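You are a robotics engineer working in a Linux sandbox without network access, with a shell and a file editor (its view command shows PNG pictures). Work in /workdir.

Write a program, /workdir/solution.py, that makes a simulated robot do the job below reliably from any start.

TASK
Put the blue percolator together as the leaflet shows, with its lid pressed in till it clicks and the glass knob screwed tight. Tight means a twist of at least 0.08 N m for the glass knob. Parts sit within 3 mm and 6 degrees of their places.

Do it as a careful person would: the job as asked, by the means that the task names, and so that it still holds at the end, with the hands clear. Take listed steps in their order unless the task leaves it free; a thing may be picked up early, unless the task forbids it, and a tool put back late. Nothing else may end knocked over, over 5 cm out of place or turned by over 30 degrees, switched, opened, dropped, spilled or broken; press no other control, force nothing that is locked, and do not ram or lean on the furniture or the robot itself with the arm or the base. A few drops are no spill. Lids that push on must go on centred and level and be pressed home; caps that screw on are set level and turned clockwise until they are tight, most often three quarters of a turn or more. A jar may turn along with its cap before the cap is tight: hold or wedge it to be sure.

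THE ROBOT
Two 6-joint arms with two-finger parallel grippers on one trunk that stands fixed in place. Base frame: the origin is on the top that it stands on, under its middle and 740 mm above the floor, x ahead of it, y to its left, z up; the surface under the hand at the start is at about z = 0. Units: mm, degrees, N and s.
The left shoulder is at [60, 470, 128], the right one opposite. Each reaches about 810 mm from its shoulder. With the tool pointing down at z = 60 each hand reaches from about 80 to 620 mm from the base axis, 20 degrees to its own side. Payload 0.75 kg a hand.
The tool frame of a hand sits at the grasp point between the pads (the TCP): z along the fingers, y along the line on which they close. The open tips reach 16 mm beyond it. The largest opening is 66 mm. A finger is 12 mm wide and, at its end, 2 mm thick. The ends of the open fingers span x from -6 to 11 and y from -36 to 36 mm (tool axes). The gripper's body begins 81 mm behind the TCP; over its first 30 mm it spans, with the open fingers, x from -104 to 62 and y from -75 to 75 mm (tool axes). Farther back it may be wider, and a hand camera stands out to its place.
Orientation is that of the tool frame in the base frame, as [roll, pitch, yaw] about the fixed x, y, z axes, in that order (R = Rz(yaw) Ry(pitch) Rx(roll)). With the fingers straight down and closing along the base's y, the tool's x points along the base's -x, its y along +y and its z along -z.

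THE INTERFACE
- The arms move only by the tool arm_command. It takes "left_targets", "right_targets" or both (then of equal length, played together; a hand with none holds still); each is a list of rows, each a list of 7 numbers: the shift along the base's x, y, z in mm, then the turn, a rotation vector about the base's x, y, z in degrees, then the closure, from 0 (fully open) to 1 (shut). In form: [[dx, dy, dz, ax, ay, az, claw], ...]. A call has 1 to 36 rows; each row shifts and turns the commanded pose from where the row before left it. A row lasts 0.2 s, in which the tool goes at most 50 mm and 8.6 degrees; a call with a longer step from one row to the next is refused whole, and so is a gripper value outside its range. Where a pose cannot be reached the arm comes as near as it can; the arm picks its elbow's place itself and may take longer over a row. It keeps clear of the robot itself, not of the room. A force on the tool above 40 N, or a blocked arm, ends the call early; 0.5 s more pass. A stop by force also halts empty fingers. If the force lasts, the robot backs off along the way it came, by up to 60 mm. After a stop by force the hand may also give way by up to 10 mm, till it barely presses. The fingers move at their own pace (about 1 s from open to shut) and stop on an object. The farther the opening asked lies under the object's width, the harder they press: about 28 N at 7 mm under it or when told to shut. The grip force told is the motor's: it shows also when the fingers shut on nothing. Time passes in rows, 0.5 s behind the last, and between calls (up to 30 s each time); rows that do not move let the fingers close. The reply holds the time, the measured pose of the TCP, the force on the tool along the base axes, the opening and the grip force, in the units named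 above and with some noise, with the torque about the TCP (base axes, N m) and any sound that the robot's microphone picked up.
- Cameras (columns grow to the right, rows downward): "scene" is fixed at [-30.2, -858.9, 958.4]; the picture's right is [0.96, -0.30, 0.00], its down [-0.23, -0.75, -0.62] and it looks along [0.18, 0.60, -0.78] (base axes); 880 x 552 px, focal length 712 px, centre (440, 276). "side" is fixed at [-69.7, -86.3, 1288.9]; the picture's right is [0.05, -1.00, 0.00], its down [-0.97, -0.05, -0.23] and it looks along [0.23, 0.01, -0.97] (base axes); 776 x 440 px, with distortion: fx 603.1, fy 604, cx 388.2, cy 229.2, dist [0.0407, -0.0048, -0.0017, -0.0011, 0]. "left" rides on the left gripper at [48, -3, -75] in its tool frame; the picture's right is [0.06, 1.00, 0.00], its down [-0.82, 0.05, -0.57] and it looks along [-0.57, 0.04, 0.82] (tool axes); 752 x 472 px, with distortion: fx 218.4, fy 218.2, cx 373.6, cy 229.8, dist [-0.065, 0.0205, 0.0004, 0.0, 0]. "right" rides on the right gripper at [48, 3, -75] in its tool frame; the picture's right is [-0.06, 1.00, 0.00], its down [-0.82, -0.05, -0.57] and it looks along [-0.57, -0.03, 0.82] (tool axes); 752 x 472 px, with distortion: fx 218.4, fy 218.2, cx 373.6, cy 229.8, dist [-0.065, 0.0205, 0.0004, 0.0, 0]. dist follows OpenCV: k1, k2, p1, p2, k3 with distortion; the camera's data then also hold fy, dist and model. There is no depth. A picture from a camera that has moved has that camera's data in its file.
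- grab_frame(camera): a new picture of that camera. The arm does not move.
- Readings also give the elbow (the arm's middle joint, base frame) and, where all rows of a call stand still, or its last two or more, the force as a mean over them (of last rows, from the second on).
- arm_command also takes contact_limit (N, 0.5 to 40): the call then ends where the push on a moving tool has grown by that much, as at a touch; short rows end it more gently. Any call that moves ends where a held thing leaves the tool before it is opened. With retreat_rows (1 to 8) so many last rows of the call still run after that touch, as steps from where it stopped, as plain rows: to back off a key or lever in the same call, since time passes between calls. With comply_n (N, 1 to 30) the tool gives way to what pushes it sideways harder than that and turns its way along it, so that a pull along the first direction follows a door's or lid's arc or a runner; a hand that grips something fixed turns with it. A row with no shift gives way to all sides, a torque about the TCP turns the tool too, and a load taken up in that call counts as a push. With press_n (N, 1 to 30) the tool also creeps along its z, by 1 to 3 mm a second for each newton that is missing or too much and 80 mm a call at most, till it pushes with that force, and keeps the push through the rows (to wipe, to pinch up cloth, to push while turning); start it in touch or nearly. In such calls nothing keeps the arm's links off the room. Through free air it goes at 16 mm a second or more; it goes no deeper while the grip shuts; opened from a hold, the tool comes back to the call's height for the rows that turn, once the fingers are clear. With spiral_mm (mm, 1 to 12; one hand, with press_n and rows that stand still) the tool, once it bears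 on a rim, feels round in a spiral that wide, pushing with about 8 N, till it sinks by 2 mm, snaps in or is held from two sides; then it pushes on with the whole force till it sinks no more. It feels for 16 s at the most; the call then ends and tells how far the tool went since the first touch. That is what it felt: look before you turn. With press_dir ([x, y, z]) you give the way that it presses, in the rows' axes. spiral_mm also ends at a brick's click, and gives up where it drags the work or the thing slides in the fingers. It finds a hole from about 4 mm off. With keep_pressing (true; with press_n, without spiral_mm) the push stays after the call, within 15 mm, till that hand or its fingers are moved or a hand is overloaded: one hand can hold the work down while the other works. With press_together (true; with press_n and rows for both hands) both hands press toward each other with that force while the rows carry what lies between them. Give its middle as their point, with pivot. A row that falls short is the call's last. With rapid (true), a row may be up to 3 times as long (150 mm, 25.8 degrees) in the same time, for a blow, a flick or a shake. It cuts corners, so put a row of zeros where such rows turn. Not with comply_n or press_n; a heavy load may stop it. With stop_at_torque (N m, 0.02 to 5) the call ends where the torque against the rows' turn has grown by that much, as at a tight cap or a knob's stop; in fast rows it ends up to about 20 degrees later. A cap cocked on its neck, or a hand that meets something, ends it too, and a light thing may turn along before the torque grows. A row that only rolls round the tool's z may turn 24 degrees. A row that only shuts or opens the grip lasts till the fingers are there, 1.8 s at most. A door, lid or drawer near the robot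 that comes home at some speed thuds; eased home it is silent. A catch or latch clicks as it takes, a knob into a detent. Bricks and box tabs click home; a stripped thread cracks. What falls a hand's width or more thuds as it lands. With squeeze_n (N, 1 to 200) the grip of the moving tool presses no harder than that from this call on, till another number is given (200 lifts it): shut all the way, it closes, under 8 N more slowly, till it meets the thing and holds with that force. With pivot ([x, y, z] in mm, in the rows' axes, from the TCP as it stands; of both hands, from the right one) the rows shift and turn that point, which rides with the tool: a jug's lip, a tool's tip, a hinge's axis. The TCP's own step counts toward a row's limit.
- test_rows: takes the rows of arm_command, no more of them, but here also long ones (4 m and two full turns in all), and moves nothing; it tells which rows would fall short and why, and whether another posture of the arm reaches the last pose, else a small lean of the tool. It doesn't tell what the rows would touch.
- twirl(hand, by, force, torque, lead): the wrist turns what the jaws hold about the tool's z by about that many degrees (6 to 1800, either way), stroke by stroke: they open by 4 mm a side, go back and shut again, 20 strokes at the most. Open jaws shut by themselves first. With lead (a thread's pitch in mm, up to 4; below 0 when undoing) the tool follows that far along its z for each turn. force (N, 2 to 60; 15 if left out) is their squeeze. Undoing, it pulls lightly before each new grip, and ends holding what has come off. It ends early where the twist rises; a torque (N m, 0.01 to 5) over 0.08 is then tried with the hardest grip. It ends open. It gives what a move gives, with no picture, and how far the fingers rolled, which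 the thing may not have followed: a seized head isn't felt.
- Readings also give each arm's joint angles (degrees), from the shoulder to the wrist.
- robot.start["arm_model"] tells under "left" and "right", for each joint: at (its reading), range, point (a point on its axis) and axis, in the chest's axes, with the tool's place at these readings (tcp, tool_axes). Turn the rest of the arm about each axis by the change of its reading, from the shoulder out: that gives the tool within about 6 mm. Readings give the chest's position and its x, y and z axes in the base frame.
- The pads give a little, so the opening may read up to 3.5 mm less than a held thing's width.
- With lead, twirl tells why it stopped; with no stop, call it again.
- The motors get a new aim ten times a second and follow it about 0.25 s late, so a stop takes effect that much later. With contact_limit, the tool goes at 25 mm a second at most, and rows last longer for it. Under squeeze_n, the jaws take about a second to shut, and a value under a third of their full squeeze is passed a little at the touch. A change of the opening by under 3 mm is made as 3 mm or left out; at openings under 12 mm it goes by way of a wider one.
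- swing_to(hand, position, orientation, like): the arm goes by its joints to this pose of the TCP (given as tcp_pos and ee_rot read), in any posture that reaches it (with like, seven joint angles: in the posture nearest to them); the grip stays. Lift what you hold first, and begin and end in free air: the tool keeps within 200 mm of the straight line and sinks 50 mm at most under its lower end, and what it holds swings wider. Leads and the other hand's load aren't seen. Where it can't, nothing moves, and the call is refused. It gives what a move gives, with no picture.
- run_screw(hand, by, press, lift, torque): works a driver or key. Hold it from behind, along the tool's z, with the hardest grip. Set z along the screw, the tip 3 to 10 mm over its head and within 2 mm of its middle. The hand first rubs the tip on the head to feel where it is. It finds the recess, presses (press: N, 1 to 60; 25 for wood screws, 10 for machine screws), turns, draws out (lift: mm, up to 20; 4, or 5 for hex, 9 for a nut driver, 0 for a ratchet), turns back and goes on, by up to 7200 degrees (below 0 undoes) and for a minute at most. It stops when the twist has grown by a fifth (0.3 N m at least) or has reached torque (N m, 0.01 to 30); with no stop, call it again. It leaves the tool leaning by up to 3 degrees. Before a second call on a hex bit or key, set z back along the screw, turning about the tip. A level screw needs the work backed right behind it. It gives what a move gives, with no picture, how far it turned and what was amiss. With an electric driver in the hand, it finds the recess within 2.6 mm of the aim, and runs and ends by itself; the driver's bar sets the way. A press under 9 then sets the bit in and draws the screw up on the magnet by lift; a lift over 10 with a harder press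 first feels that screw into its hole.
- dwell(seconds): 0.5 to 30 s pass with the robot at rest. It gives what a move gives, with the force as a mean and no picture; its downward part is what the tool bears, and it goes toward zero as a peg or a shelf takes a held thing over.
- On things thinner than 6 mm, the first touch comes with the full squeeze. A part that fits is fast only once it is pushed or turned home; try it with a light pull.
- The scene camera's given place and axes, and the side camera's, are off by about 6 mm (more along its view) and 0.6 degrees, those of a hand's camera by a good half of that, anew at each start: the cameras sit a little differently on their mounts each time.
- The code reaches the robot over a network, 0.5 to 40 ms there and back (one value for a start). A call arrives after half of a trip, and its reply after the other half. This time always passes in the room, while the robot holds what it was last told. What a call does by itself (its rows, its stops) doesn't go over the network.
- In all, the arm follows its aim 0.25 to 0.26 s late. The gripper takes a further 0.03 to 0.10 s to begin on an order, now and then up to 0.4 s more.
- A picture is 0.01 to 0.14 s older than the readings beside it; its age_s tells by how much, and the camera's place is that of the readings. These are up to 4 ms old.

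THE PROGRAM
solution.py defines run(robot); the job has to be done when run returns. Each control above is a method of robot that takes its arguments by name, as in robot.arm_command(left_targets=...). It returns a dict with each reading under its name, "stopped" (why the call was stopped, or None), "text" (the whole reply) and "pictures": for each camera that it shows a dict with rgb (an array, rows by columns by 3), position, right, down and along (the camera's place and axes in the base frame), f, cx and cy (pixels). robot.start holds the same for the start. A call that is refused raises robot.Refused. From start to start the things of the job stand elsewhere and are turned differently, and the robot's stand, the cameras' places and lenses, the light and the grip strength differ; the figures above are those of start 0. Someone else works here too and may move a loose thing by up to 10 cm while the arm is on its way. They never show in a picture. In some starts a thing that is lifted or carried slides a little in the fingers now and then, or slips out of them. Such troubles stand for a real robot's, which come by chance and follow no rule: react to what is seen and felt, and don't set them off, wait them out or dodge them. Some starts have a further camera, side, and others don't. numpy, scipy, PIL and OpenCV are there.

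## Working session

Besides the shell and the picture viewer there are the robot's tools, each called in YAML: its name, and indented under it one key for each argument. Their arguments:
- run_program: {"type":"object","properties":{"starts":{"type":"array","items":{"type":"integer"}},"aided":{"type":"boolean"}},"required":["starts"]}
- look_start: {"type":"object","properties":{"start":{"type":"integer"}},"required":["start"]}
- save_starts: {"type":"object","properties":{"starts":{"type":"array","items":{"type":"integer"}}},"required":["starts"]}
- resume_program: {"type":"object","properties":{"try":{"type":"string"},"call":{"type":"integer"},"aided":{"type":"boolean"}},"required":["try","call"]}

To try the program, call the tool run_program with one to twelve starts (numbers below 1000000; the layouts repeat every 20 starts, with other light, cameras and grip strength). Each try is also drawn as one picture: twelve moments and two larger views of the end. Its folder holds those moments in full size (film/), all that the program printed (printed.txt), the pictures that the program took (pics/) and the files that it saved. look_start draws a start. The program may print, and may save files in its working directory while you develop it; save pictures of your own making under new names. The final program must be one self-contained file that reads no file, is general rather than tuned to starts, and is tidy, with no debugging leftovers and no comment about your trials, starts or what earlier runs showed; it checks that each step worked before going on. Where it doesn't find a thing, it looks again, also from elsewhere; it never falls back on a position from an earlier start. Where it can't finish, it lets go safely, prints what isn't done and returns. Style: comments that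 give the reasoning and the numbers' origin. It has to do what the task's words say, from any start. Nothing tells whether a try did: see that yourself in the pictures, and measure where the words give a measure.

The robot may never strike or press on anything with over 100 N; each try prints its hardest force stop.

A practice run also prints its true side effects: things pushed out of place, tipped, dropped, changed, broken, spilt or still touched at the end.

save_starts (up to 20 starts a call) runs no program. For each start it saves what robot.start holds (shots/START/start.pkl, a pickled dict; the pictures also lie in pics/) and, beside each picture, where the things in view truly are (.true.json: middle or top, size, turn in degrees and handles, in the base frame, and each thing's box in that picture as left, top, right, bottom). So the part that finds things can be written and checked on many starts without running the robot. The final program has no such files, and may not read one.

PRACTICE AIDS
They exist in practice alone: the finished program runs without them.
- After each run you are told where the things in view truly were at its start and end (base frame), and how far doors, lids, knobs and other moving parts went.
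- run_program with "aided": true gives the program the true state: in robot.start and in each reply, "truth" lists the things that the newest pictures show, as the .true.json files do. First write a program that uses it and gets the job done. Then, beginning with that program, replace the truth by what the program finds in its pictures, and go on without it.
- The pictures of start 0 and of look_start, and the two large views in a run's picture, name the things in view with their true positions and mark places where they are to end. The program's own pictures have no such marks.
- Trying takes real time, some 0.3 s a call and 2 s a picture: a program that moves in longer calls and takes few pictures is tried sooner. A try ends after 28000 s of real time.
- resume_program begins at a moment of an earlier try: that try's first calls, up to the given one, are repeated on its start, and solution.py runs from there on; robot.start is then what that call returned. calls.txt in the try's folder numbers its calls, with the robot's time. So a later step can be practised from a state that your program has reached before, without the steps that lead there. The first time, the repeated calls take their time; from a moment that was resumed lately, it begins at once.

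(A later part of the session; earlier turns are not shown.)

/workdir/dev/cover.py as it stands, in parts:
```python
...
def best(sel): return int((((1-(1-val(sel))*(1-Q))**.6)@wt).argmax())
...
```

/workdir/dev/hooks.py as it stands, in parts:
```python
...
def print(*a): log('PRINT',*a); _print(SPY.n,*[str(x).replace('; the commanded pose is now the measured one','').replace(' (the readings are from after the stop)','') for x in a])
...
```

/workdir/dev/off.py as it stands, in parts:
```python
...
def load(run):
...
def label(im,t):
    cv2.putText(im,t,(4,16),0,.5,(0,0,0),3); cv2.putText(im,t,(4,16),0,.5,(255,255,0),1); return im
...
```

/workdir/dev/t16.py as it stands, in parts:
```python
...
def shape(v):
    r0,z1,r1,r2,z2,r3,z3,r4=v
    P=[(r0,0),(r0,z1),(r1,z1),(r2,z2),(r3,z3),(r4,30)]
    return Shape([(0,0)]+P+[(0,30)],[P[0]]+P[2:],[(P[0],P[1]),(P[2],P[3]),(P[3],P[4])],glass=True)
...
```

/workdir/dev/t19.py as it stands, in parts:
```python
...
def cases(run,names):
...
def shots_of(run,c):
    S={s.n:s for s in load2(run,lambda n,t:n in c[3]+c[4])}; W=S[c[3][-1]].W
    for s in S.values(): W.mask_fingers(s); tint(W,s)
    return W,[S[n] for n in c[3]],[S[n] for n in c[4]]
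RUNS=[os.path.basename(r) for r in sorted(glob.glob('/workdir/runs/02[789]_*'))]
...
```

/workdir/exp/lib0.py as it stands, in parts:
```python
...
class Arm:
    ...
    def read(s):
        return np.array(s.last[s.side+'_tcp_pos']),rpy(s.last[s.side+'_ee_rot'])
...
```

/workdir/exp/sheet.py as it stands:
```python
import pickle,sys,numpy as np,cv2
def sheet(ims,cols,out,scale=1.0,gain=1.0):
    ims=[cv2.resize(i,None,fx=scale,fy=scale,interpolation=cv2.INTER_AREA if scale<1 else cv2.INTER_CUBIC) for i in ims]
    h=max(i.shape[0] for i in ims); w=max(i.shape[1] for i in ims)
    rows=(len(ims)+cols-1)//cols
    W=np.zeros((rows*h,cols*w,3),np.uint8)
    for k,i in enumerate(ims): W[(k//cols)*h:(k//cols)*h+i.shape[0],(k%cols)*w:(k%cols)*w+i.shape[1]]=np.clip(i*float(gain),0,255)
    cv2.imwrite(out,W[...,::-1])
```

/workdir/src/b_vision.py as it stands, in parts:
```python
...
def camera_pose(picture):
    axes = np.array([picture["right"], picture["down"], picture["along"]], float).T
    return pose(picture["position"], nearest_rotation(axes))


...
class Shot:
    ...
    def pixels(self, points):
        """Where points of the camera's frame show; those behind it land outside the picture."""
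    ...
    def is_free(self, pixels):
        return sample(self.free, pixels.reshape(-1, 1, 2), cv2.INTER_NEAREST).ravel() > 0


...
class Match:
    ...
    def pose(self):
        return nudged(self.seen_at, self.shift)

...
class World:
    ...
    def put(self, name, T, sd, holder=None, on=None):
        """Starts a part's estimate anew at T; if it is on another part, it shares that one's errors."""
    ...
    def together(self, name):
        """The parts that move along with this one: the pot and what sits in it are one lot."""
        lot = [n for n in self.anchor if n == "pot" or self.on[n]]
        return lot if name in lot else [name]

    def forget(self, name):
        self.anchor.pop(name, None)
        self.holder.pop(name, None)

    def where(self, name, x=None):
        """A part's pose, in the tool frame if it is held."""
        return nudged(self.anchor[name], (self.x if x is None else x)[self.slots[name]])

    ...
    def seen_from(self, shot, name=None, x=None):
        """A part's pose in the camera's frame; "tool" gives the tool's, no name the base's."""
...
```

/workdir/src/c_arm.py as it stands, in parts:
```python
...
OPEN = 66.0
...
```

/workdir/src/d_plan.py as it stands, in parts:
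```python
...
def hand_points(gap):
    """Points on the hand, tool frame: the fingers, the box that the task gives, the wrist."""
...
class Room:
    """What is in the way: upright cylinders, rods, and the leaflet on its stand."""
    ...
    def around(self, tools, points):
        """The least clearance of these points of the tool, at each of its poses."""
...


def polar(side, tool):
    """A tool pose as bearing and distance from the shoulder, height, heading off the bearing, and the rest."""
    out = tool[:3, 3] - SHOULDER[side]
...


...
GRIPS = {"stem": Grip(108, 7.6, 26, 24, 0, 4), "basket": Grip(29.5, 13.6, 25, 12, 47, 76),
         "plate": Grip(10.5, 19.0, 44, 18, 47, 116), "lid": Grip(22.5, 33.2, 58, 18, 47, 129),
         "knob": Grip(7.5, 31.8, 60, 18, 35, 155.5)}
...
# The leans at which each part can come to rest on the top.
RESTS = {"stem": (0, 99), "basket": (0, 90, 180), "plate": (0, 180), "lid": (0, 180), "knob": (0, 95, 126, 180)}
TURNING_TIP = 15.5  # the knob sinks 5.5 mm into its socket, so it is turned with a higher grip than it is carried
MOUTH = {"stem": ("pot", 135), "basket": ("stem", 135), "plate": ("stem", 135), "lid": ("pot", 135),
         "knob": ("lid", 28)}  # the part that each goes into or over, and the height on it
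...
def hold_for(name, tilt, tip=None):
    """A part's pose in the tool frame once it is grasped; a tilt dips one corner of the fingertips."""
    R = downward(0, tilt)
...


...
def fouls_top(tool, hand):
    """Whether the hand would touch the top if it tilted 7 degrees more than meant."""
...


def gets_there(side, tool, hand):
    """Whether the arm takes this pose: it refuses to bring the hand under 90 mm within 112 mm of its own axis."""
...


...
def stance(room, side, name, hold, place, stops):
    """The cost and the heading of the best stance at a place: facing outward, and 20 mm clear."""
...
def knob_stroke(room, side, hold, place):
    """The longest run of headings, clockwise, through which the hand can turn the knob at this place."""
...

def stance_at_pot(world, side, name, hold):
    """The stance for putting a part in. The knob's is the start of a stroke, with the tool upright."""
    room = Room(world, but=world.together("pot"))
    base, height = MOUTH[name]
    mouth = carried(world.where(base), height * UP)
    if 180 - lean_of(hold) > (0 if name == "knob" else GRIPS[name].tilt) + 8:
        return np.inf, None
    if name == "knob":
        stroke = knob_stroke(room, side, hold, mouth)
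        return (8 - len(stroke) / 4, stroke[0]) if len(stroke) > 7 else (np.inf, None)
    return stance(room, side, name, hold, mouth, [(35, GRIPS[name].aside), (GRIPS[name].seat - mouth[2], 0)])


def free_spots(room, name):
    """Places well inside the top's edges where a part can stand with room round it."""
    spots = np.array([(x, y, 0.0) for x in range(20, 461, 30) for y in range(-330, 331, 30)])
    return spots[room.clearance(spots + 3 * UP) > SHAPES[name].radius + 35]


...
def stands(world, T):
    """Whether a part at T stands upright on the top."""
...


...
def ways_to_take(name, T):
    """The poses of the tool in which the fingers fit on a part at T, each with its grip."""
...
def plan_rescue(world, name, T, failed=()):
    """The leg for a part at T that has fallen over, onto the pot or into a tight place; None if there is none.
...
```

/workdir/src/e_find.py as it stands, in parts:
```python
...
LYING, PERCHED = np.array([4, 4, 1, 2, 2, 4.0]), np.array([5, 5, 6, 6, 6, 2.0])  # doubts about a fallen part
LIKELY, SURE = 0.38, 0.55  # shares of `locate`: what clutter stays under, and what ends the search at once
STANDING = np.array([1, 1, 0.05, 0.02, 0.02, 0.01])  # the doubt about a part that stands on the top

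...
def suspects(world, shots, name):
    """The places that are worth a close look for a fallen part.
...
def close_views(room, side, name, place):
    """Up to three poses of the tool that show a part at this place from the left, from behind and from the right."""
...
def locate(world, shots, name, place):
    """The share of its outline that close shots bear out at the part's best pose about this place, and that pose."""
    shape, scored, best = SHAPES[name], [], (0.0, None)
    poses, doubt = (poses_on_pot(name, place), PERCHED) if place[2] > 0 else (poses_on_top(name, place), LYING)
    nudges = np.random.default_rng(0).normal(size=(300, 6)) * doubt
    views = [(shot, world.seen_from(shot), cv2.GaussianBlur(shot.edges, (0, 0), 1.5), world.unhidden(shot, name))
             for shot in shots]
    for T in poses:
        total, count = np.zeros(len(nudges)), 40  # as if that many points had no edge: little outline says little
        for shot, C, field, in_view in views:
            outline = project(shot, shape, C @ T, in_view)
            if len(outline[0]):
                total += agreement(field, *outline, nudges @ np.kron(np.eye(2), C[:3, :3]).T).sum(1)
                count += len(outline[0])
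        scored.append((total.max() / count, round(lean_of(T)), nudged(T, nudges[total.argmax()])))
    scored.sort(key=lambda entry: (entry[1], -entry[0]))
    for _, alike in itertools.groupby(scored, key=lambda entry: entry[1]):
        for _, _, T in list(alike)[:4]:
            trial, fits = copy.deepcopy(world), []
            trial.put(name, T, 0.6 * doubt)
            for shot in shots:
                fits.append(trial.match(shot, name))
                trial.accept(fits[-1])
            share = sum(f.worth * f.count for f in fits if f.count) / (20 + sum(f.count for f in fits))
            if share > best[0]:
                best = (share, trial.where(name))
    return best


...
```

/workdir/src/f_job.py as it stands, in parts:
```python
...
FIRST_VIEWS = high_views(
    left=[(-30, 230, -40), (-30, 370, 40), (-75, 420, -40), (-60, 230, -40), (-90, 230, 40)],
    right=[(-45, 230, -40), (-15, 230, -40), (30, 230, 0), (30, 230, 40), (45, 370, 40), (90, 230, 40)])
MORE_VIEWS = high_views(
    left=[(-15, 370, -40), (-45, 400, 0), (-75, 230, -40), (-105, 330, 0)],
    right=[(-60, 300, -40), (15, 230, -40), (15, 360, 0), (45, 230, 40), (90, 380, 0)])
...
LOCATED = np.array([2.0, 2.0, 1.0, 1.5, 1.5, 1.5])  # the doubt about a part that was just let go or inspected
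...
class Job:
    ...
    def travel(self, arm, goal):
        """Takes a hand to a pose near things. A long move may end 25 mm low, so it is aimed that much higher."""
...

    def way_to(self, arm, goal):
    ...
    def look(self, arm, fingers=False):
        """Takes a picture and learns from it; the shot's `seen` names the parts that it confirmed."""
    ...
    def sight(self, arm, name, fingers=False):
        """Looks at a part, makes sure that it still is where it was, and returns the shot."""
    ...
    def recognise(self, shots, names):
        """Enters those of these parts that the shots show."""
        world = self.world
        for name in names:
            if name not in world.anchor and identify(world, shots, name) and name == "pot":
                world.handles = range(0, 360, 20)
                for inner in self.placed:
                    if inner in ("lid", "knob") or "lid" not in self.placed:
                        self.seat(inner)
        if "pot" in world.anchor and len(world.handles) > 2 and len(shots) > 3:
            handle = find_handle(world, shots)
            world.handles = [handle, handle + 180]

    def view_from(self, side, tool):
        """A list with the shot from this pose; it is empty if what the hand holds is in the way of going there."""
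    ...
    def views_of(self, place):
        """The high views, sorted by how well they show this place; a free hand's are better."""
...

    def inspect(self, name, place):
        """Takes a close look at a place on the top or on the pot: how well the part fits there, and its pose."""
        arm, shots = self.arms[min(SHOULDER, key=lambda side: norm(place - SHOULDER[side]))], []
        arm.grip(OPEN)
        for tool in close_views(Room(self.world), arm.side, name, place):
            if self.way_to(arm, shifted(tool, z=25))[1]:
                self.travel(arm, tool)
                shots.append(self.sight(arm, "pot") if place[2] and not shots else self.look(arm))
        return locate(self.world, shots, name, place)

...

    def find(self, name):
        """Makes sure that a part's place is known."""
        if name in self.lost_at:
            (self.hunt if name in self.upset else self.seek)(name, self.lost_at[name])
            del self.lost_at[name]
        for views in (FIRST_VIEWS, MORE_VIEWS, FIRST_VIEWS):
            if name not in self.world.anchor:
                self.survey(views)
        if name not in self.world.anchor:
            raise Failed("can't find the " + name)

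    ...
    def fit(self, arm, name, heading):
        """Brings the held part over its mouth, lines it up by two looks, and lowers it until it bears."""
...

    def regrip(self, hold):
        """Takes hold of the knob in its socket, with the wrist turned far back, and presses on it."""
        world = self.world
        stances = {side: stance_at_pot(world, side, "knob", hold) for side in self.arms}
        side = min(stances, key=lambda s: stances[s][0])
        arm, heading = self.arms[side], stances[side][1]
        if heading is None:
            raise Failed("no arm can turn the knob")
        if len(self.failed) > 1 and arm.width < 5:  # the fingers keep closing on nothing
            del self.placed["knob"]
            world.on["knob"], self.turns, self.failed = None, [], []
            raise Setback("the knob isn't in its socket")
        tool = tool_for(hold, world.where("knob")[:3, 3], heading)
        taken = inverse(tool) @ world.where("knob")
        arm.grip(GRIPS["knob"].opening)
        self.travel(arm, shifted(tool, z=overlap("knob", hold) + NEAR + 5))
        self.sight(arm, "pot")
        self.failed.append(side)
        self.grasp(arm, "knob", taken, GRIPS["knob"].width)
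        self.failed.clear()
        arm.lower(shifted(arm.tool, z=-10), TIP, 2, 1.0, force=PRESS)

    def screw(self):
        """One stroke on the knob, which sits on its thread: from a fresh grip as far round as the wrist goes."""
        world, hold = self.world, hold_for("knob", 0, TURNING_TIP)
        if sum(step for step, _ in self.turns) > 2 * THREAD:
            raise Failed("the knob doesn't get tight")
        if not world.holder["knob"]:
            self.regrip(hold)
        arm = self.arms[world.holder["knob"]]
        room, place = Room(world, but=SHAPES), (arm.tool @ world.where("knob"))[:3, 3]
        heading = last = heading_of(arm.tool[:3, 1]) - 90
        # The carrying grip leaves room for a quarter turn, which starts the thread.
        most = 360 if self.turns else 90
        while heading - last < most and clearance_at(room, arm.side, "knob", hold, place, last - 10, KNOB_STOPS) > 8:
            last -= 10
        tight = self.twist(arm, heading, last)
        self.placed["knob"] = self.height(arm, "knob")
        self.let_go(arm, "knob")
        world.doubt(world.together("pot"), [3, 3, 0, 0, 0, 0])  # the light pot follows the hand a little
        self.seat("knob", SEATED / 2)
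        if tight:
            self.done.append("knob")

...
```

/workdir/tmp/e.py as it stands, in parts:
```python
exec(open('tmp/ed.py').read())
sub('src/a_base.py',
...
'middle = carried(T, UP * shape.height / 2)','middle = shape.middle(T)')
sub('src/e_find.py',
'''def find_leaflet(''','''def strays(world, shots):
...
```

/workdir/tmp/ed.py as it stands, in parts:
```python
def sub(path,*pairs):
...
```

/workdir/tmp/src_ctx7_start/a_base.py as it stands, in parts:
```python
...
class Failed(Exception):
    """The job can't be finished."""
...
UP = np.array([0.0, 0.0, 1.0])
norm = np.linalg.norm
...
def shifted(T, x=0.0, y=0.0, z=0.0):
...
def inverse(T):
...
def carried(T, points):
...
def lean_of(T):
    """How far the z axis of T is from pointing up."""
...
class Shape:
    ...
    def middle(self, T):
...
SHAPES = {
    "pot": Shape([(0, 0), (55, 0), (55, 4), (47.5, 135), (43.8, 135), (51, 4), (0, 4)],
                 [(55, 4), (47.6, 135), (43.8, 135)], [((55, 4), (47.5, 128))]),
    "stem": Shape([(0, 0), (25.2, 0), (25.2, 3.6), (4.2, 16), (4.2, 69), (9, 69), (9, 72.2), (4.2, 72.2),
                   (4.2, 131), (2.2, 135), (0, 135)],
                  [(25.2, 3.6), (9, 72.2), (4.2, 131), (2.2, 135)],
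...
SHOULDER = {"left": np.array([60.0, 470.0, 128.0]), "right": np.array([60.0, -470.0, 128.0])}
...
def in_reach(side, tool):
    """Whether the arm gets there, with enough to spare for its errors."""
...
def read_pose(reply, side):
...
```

View /workdir/tmp/a.png

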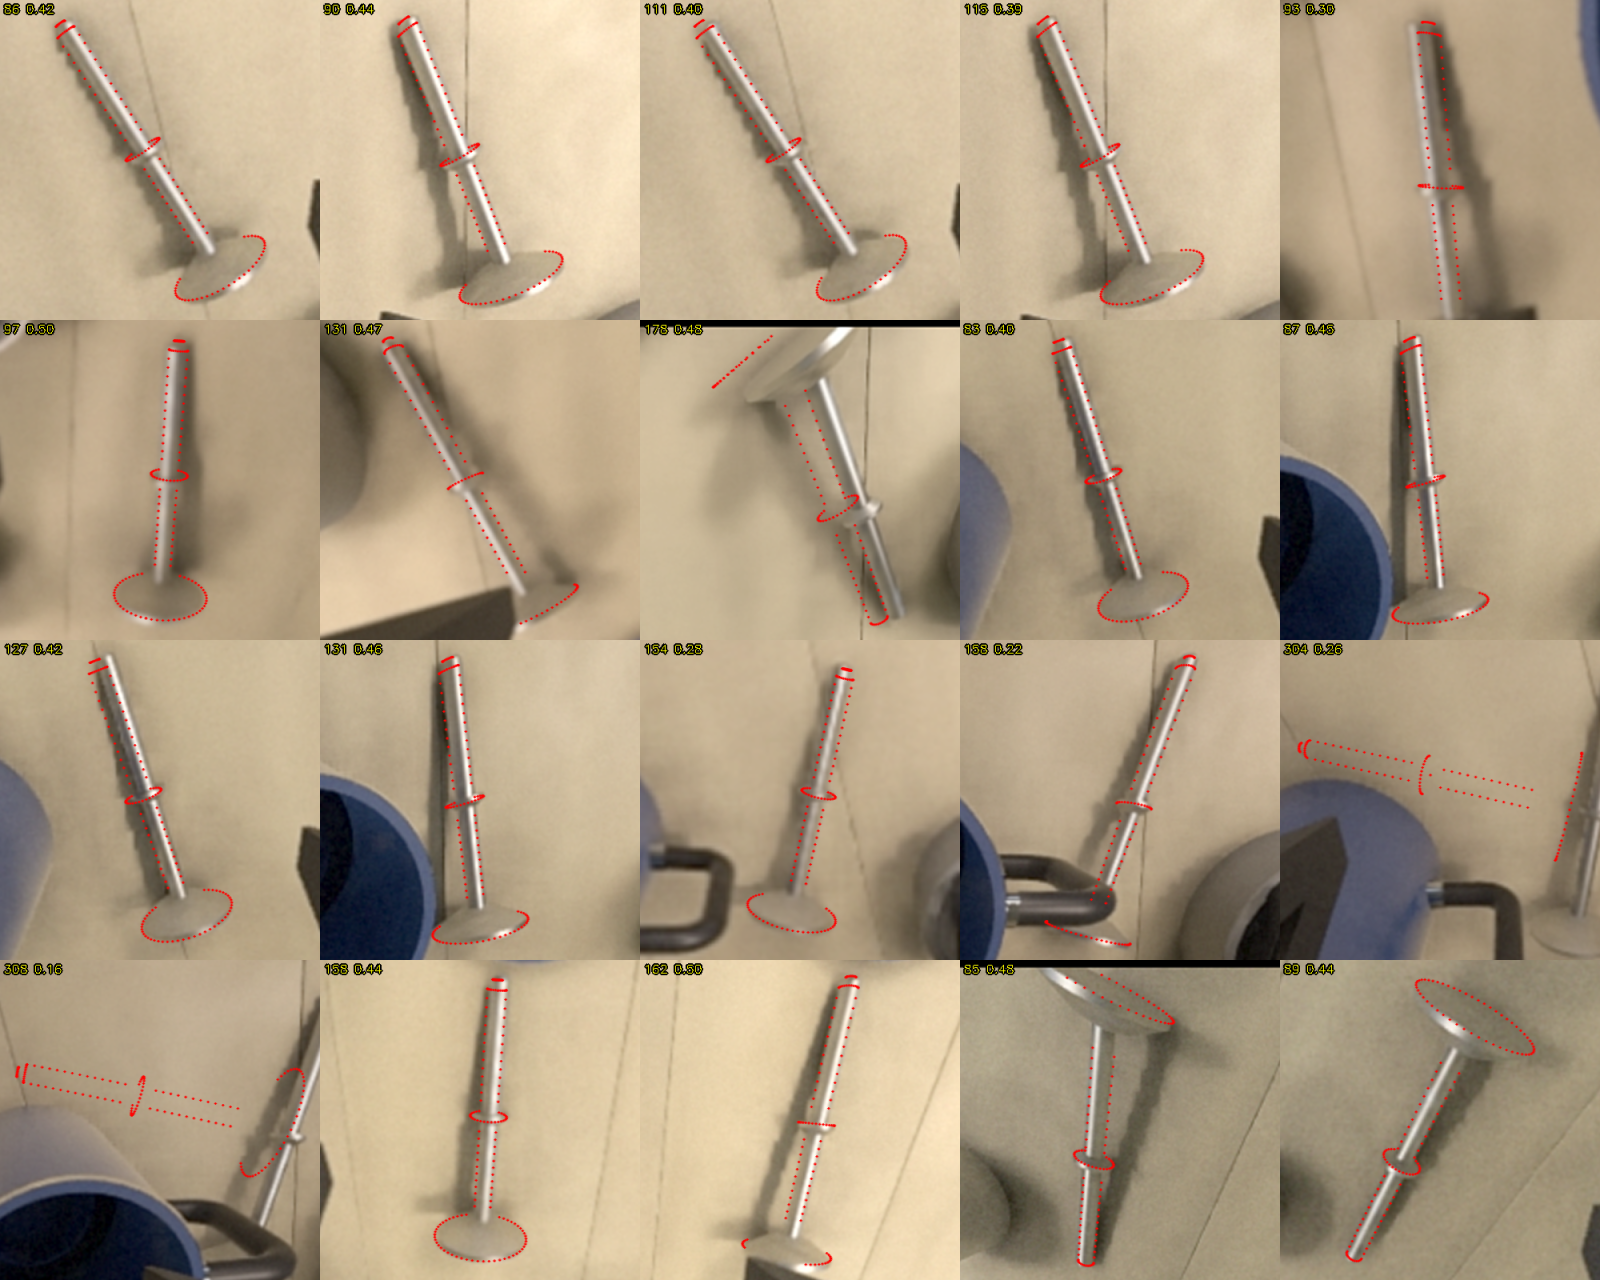

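```bash
cd /workdir && sed -i 's/"knob": (0, 95, 126, 180)}/\n         "knob": (0, 49, 95, 126, 180)}/; ' src/d_plan.py && sed -i 's/ $//' src/d_plan.py && grep -n -A1 "^RESTS" src/d_plan.py; grep -h "hand.*gap.*{stem" runs/029_*/log.txt | awk '{for(i=1;i<=NF;i++) if($i=="gap") print $(i+1), ($0 ~ /t9[0-9]/)}' | sort | uniq -c; cat > tmp/r3.py <<'E'
exec(open('/workdir/dev/t19.py').read()); name=sys.argv[1]
for run in RUNS:
    for i,c in enumerate(cases(run,[name])):
        near=norm(c[2][:2]-c[5])<(55 if name=='stem' else 25)
        if c[2][2] or (not near and (len(c[3])==3 or i%2)): continue
        W,close,high=shots_of(run,c); high.sort(key=lambda s:norm(carried(W.seen_from(s),c[2])))
        high=[s for s in high if s.is_free(s.pixels(carried(W.seen_from(s),c[2]+14*UP)))[0]]
        o=[]
        for k in (0,3,4):
            if k==3 and len(close)==3: o.append(' '*14); continue
            sh,T=locate(W,(close+high)[:max(k,len(close))],name,c[2]); o.append('%.2f e%3.0f l%3.0f'%(sh,norm(SHAPES[name].middle(T)[:2]-c[5]),lean_of(T)) if T is not None else '-')
        print('T' if near else 'F',run[4:],c[0],len(close),'t%d'%c[6],' | '.join(o),flush=True)
E
(python3 tmp/r3.py stem > tmp/c1.txt 2>&1 & python3 tmp/r3.py knob > tmp/c2.txt 2>&1; wait); sort tmp/c1.txt; sort tmp/c2.txt
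```

```text
138:RESTS = {"stem": (0, 99), "basket": (0, 90, 180), "plate": (0, 180), "lid": (0, 180),
139-         "knob": (0, 49, 95, 126, 180)}
      3 7.3 0
      2 7.4 0
     18 7.5 0
      3 7.5 1
     28 7.6 0
      5 7.6 1
      6 7.7 0
      1 7.7 1
     17 7.8 0
      1 7.8 1
F start60 121 1 t99 0.22 e230 l 96 | 0.22 e230 l 96 | 0.22 e230 l 96
F start63 202 2 t99 0.25 e295 l102 | 0.24 e275 l 99 | 0.26 e277 l 98
F start64 110 2 t99 0.34 e195 l 95 | 0.31 e183 l 99 | 0.28 e181 l 97
F start65 115 2 t99 0.21 e270 l101 | 0.21 e250 l 97 | 0.21 e266 l102
F start71 114 2 t99 0.27 e170 l101 | 0.18 e166 l 99 | 0.24 e197 l 99
F start86 109 2 t99 0.24 e326 l 97 | 0.17 e301 l101 | 0.15 e301 l101
F start86 249 1 t99 0.46 e372 l 98 | 0.24 e371 l 98 | 0.24 e371 l 98
F start87 180 2 t99 0.29 e472 l 93 | 0.30 e476 l 93 | 0.29 e475 l 95
F start87 233 2 t99 0.20 e132 l  4 | 0.23 e121 l  3 | 0.24 e122 l  3
F start87 330 2 t99 0.26 e310 l 98 | 0.24 e307 l 98 | 0.14 e262 l101
F start90 104 1 t99 0.27 e142 l 96 | 0.22 e106 l100 | 0.23 e104 l101
F start90 153 2 t99 0.20 e161 l 95 | 0.19 e 94 l101 | 0.18 e 94 l101
F start90 90 2 t99 0.22 e129 l 98 | 0.21 e129 l 98 | 0.21 e136 l 99
F start96 113 1 t99 0.31 e386 l 95 | 0.21 e345 l102 | 0.19 e337 l 98
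T start60 115 2 t99 0.41 e  3 l 97 | 0.41 e  3 l 97 | 0.41 e  3 l 97
T start60 192 2 t0 0.60 e  1 l  1 | 0.60 e  1 l  1 | 0.60 e  2 l  1
T start60 90 2 t99 0.41 e  2 l100 | 0.44 e  2 l 99 | 0.43 e  2 l 99
T start61 185 3 t0 0.60 e  5 l  0 |                | 0.59 e  4 l  0
T start61 91 3 t99 0.45 e  3 l 98 |                | 0.48 e  3 l 98
T start63 131 1 t99 0.44 e  3 l 98 | 0.39 e  2 l 97 | 0.39 e  2 l 97
T start63 178 1 t99 0.41 e 10 l 94 | 0.33 e  3 l 98 | 0.33 e  3 l 98
T start63 269 2 t0 0.58 e  2 l  0 | 0.60 e  2 l  0 | 0.63 e  3 l  0
T start63 88 2 t99 0.46 e  2 l 99 | 0.43 e  4 l 96 | 0.43 e  2 l 99
T start63 97 2 t99 0.39 e  2 l100 | 0.40 e  1 l100 | 0.37 e  2 l100
T start64 154 2 t99 0.54 e  1 l 99 | 0.51 e  2 l 99 | 0.48 e  2 l 99
T start64 281 3 t0 0.59 e  3 l  0 |                | 0.61 e  2 l  0
T start65 163 3 t99 0.53 e  2 l 99 |                | 0.49 e  2 l 99
T start65 279 3 t0 0.59 e  3 l  0 |                | 0.59 e  3 l  0
T start71 189 3 t0 0.56 e  4 l  1 |                | 0.56 e  3 l  1
T start71 96 3 t99 0.47 e  4 l 99 |                | 0.48 e  4 l 99
T start82 104 3 t97 0.45 e  1 l 97 |                | 0.51 e  3 l 98
T start82 185 2 t0 0.60 e  1 l  1 | 0.62 e  1 l  1 | 0.62 e  2 l  0
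T start82 91 3 t97 0.52 e  3 l 97 |                | 0.54 e  3 l 97
T start86 131 2 t99 0.40 e  4 l 97 | 0.39 e  3 l 97 | 0.40 e  4 l 97
T start86 230 2 t99 0.47 e  4 l 98 | 0.45 e  4 l 98 | 0.45 e  4 l 97
T start86 316 2 t0 0.61 e  3 l  1 | 0.63 e  3 l  0 | 0.62 e  3 l  0
T start86 87 2 t99 0.39 e  3 l 98 | 0.39 e  3 l 98 | 0.42 e  3 l 98
T start87 158 2 t99 0.35 e  4 l 97 | 0.35 e  5 l 99 | 0.36 e  4 l 97
T start87 308 2 t99 0.20 e 85 l100 | 0.23 e 85 l 99 | 0.24 e 85 l 99
T start90 162 2 t99 0.43 e  2 l 97 | 0.41 e  2 l 98 | 0.42 e  2 l 98
T start90 254 2 t0 0.61 e  1 l  1 | 0.60 e  1 l  0 | 0.60 e  2 l  0
T start93 187 3 t0 0.61 e  7 l  0 |                | 0.60 e  7 l  0
T start93 92 3 t99 0.46 e  9 l 98 |                | 0.43 e  9 l 98
T start96 184 2 t0 0.61 e  1 l  0 | 0.62 e  3 l  0 | 0.61 e  1 l  0
T start96 93 3 t99 0.41 e  2 l 99 |                | 0.42 e  2 l 99
F start60 772 1 t95 0.26 e393 l128 | 0.31 e410 l 51 | 0.31 e410 l 51
F start64 1027 2 t95 0.31 e379 l175 | 0.34 e382 l  2 | 0.36 e384 l 47
F start64 1178 2 t125 0.29 e251 l123 | 0.35 e249 l123 | 0.38 e249 l123
F start72 657 2 t0 0.21 e 50 l  1 | 0.20 e 57 l 95 | 0.21 e 56 l179
F start72 675 2 t0 0.19 e272 l 92 | 0.22 e272 l 92 | 0.21 e262 l 98
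F start72 728 2 t0 0.18 e110 l123 | 0.20 e112 l 95 | 0.19 e114 l 95
F start72 751 2 t0 0.29 e303 l 95 | 0.31 e303 l 94 | 0.32 e303 l 94
F start72 794 1 t0 0.24 e156 l 94 | 0.30 e146 l 96 | 0.31 e144 l176
F start90 892 2 t0 0.39 e219 l 93 | 0.39 e219 l 93 | 0.39 e219 l 93
F start96 856 1 t0 - | 0.32 e417 l  3 | 0.32 e417 l  3
T start60 758 3 t95 0.52 e  1 l 94 |                | 0.54 e  1 l 93
T start60 837 3 t180 0.61 e  1 l179 |                | 0.66 e  1 l179
T start60 906 2 t95 0.57 e  1 l 93 | 0.57 e  1 l 96 | 0.60 e  1 l 96
T start60 966 2 t0 0.56 e  1 l  2 | 0.60 e  1 l  2 | 0.61 e  1 l  2
T start61 1057 2 t0 0.54 e  4 l  4 | 0.58 e  4 l  4 | 0.62 e  4 l  1
T start61 895 2 t180 0.54 e  6 l179 | 0.59 e  6 l179 | 0.63 e  5 l179
T start61 987 2 t95 0.55 e  5 l 97 | 0.59 e  4 l 97 | 0.57 e  4 l 97
T start63 1022 2 t0 0.58 e  0 l  1 | 0.68 e  0 l  1 | 0.71 e  0 l  1
T start63 765 1 t0 0.40 e 11 l 95 | 0.55 e  3 l  1 | 0.55 e  3 l  1
T start63 827 1 t0 0.54 e  1 l 96 | 0.56 e  2 l129 | 0.46 e  1 l  2
T start63 868 1 t0 0.47 e  2 l 48 | 0.52 e  1 l124 | 0.43 e  1 l  5
T start63 925 1 t0 0.46 e  2 l 51 | 0.55 e  1 l126 | 0.43 e  8 l122
T start64 1009 3 t95 0.54 e  3 l 94 |                | 0.53 e  3 l 94
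T start64 1093 3 t180 0.62 e  3 l176 |                | 0.67 e  3 l179
T start64 1156 3 t125 0.53 e  3 l127 |                | 0.61 e  3 l127
T start64 1246 3 t95 0.58 e  3 l 92 |                | 0.58 e  3 l 93
T start64 1314 3 t0 0.66 e  3 l  2 |                | 0.67 e  3 l  1
T start65 884 3 t49 0.64 e  2 l 49 |                | 0.68 e  2 l 49
T start71 846 3 t180 0.62 e  3 l178 |                | 0.66 e  3 l178
T start71 913 3 t95 0.56 e  4 l 96 |                | 0.54 e  3 l177
T start71 979 3 t0 0.70 e  3 l  0 |                | 0.70 e  3 l  0
T start82 680 3 t0 0.65 e  7 l  2 |                | 0.67 e  7 l  2
T start86 1099 3 t49 0.55 e  3 l 49 |                | 0.58 e  3 l 49
T start86 1190 3 t95 0.61 e  4 l 94 |                | 0.62 e  4 l 93
T start86 1257 3 t0 0.61 e  4 l  2 |                | 0.65 e  4 l  2
T start90 740 3 t180 0.55 e  1 l180 |                | 0.60 e  2 l178
T start90 814 3 t95 0.60 e  0 l 97 |                | 0.59 e  0 l 97
T start90 883 3 t0 0.54 e  1 l  2 |                | 0.59 e  1 l  4
T start93 819 3 t0 0.67 e 10 l  2 |                | 0.71 e 10 l  2
T start96 763 3 t49 0.53 e  2 l 49 |                | 0.55 e  2 l 49
T start96 842 3 t0 0.54 e  2 l  1 |                | 0.59 e  2 l  1
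```

```bash
cd /workdir && python3 - <<'E'
exec(open('tmp/ed.py').read())
sub('src/e_find.py',
'''LIKELY, SURE = 0.38, 0.55  # shares of `locate`: what clutter stays under, and what ends the search at once
''','''LIKELY, SURE = 0.44, 0.55  # scores of `locate`: what clutter stays under, and what ends the search at once
''',
'''    """The share of its outline that close shots bear out at the part's best pose about this place, and that pose."""''',
'''    """The score and the pose of the part's best fit about this place, by the share of its outline in the shots."""''',
'''            if share > best[0]:
''','''            share += 0.1 * (name == "stem")  # when it lies, its polished flanks mirror the wood
            if share > best[0]:
''')
sub('src/f_job.py',
('    def inspect(','    def find('),'''    def inspect(self, name, place, high):
        """Takes a close look at a place on the top or on the pot: how well the part fits there, and its pose.

        Where there is no room for three close shots, the nearest of the high ones make up the number.
        """
        world, arm, shots = self.world, self.arms[min(SHOULDER, key=lambda s: norm(place - SHOULDER[s]))], []
        arm.grip(OPEN)
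        for tool in close_views(Room(world), arm.side, name, place):
            if self.way_to(arm, shifted(tool, z=25))[1]:
                self.travel(arm, tool)
                shots.append(self.sight(arm, "pot") if place[2] and not shots else self.look(arm))
        seen_at = {shot: carried(world.seen_from(shot), place + 14 * UP) for shot in high}
        shots += sorted((s for s in high if s.is_free(s.pixels(seen_at[s]))[0]), key=lambda s: norm(seen_at[s]))
        return locate(world, shots[:3], name, place)

    def hunt(self, name, place):
        """Looks for a part that may have fallen at this place, however it lies now and wherever it has rolled.

        The wider the search has been, the poorer a fit will do; the looks before the grasp check it.
        """
        world, tried, fits = self.world, [], [(0.0, None)]
        world.forget(name)
        for stage, views in enumerate((self.views_of(place)[:3], FIRST_VIEWS, MORE_VIEWS)):
            shots = [shot for view in sorted(views, key=lambda view: view[0]) for shot in self.view_from(*view)]
            for spot in sorted(suspects(world, shots, name), key=lambda spot: norm((spot - place)[:2])):
                if fits[0][0] < SURE and len(tried) < 3 + 5 * stage and all(norm(spot - t) > 20 for t in tried):
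                    tried.append(spot)
                    fits = sorted(fits + [self.inspect(name, spot, shots)], key=lambda fit: -fit[0])
            score, T = fits[0]
            if score > LIKELY - 0.03 * stage:
                if not stands(world, T):
                    return world.put(name, T, LOCATED)
                self.upset.discard(name)
                return world.put(name, pose(T[:3, 3] * [1, 1, 0]), STANDING * [3, 3, 1, 1, 1, 1])

''',
('    def regrip(','        if len(self.failed) > 1'),'''    def regrip(self):
        """Takes hold of the knob in its socket, with the wrist turned far back, and presses on it."""
        world = self.world
        means = itertools.product(self.arms.values(), [hold_for("knob", tilt, TURNING_TIP) for tilt in (0, 10)])
        arm, hold = min(means, key=lambda m: stance_at_pot(world, m[0].side, "knob", m[1])[0])
        heading = stance_at_pot(world, arm.side, "knob", hold)[1]
        if heading is None:
            raise Failed("no arm can turn the knob")
''',
'''        self.failed.append(side)
''','''        self.failed.append(arm.side)
''',
'''        world, hold = self.world, hold_for("knob", 0, TURNING_TIP)
''','''        world = self.world
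''',
'''            self.regrip(hold)
        arm = self.arms[world.holder["knob"]]
        room, place = Room(world, but=SHAPES), (arm.tool @ world.where("knob"))[:3, 3]
''','''            self.regrip()
        arm, hold = self.arms[world.holder["knob"]], world.where("knob")
        room, place = Room(world, but=SHAPES), (arm.tool @ hold)[:3, 3]
''')
sub('src/d_plan.py',
('def stance_at_pot(','def free_spots('),'''def stance_at_pot(world, side, name, hold):
    """The stance for putting a part in. The knob's is the start of a stroke, tilted only for want of reach."""
    room, tilt = Room(world, but=world.together("pot")), 180 - lean_of(hold)
    base, height = MOUTH[name]
    mouth = carried(world.where(base), height * UP)
    if tilt > (14 if name == "knob" else GRIPS[name].tilt + 8):
        return np.inf, None
    if name == "knob":
        stroke = knob_stroke(room, side, hold, mouth)
        return (8 - len(stroke) / 4 + 2 * tilt**2, stroke[0]) if len(stroke) > 7 else (np.inf, None)
    return stance(room, side, name, hold, mouth, [(35, GRIPS[name].aside), (GRIPS[name].seat - mouth[2], 0)])


''')
E
cat > tmp/r4.py <<'E'
exec(open('/workdir/dev/t19.py').read())
for run,name,n in (('029_start65','knob',884),('029_start87','stem',158)):
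    c=[c for c in cases(run,[name]) if c[0]==n][0]; W,close,high=shots_of(run,c); sh,T=locate(W,close,name,c[2]); W.put(name,T,LOCATED)
    L=plan_rescue(W,name,T); print(sh,lean_of(T),L and (L.side,polar(L.side,L.tool)))
    room=Room(W,[name]); R=[]
    ways=list(ways_to_take(name,T))+list(ways_to_take(name,pose(SHAPES[name].middle(T)-15*UP)))*(name=='knob')
    for tool,grip in ways:
        hand=hand_points(grip.opening)
        for side in SHOULDER:
            if in_reach(side,tool) and not fouls_top(tool,hand):
                x,y,z=(carried(tool,hand)-SHOULDER[side]*[1,1,0]).T
                R.append((room.around([shifted(tool,z=z) for z in (0,40,100)],hand).min(),np.hypot(x,y)[z<93].min(),gets_there(side,tool,hand),side,polar(side,tool)))
    for r in sorted(R,key=lambda r:-r[0])[:4]+sorted([r for r in R if r[2]],key=lambda r:-r[0])[:3]: print(r)
E
python3 tmp/r4.py | sed 's/np.float64//g'
```

```text
0.6421886478515252 48.583012418035224 None
((-0.25218844889587366), (84.65889467168374), False, 'right', array([ 62.09, 174.96,  31.02,  -2.09,   0.  , -25.  ,   0.  ]))
((-1.8479075591553595), (76.73742972309604), False, 'right', array([ 62.34, 175.08,  31.02, -17.34,   0.  , -25.  ,   0.  ]))
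((-3.73697393482815), (62.79696716446694), False, 'right', array([ 63.42, 176.71,  29.11, -42.29, -10.89, -32.3 ,   3.16]))
((-3.7523986493120844), (66.76104820241581), False, 'right', array([ 63.18, 177.59,  29.31, -42.05, -10.98, -27.32,   2.68]))
((-8.135172851215659), (122.2089039741326), True, 'right', array([ 66.27, 178.81,  25.85,  83.73,  -0.  ,  35.  ,   0.  ]))
((-8.524026002498587), (139.98616144204323), True, 'right', array([ 62.81, 174.04,  29.15, 148.37,   0.  ,  -3.58,   0.  ]))
((-9.014071459201034), (134.82243138705377), True, 'right', array([ 64.07, 174.23,  27.98, 137.06,  11.18,   7.38,   0.72]))
0.44755245708544666 97.47348713578363 None
((2.512838387690799), (310.1362341533463), True, 'right', array([ 83.78, 422.44,  30.95, -16.05, -14.33, -37.52,   4.9 ]))
((-1.736619120876746), (257.1579825446561), True, 'right', array([ 83.87, 415.92,  26.54, 163.86,  14.46,  32.55,   4.25]))
((-3.2150488738432728), (337.8970667648131), True, 'right', array([ 83.67, 425.77,  31.55, -15.94, -14.67, -22.61,   2.95]))
((-3.726705630761444), (320.4926353588873), True, 'right', array([ 83.71, 424.65,  31.45, -15.98, -14.58, -27.58,   3.6 ]))
((2.512838387690799), (310.1362341533463), True, 'right', array([ 83.78, 422.44,  30.95, -16.05, -14.33, -37.52,   4.9 ]))
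((-1.736619120876746), (257.1579825446561), True, 'right', array([ 83.87, 415.92,  26.54, 163.86,  14.46,  32.55,   4.25]))
((-3.2150488738432728), (337.8970667648131), True, 'right', array([ 83.67, 425.77,  31.55, -15.94, -14.67, -22.61,   2.95]))
```

```bash
cd /workdir && cat > tmp/r5.py <<'E'
exec(open('/workdir/dev/off.py').read())
C=[]
for d in glob.glob('shots/*/start.pkl'):
    S=pickle.load(open(d,'rb'))
    for cam in ('side','scene'):
        p=S['pictures'].get(cam)
        if p is None: continue
        for side in SHOULDER:
            T=inverse(camera_pose(p))@read_pose(S,side); c=carried(T,[-20,0,-90]); u=p['f']*c[:2]/c[2]+[p['cx'],p['cy']]; h,w=p['rgb'].shape[:2]; r=150*p['f']/c[2]
            if c[2]>0 and r*.7<u[0]<w-r*.7 and r*.7<u[1]<h-r*.7: e=inverse(T)[:3,3]; C.append((r,e/norm(e),p,T,u))
C.sort(key=lambda c:-c[0]); sel=[]
for c in C:
    if all(c[1]@s[1]<.93 for s in sel): sel.append(c)
BOX=eval(sys.argv[1]); ims=[]
for r,e,p,T,u in sel[:12]:
    z=200/r; im=((p['rgb'][...,:3]/255)**.5*255).astype(np.uint8); out=cv2.warpAffine(im,np.array([[z,0,200-u[0]*z],[0,z,200-u[1]*z]]),(400,400),flags=cv2.INTER_CUBIC)
    def px(P):
        c=carried(T,P); q=cv2.projectPoints(c[None],np.zeros(3),np.zeros(3),np.array([[p['f'],0,p['cx']],[0,p.get('fy',p['f']),p['cy']],[0,0,1.]]),np.array(p.get('dist',[0]*5),float))[0].ravel(); return tuple(np.round((q-u)*z+200).astype(int))
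    for B,col in zip(BOX,[(255,0,0),(0,255,0),(0,255,255),(255,255,0)]):
        P=list(itertools.product(*B))
        for a,b in itertools.combinations(P,2):
            if sum(x!=y for x,y in zip(a,b))==1: cv2.line(out,px(a),px(b),col,1,cv2.LINE_AA)
    for s in (1,-1): cv2.circle(out,px((4,33*s,16)),3,(255,0,255),-1)
    ims.append(label(out,str(e.round(2))))
sheet(ims,4,'tmp/a.png')
E
python3 tmp/r5.py "[((-30,32),(-75,75),(-125,-65)),((-104,62),(-28,28),(-135,-81))]"
```

```text
(no output)
```

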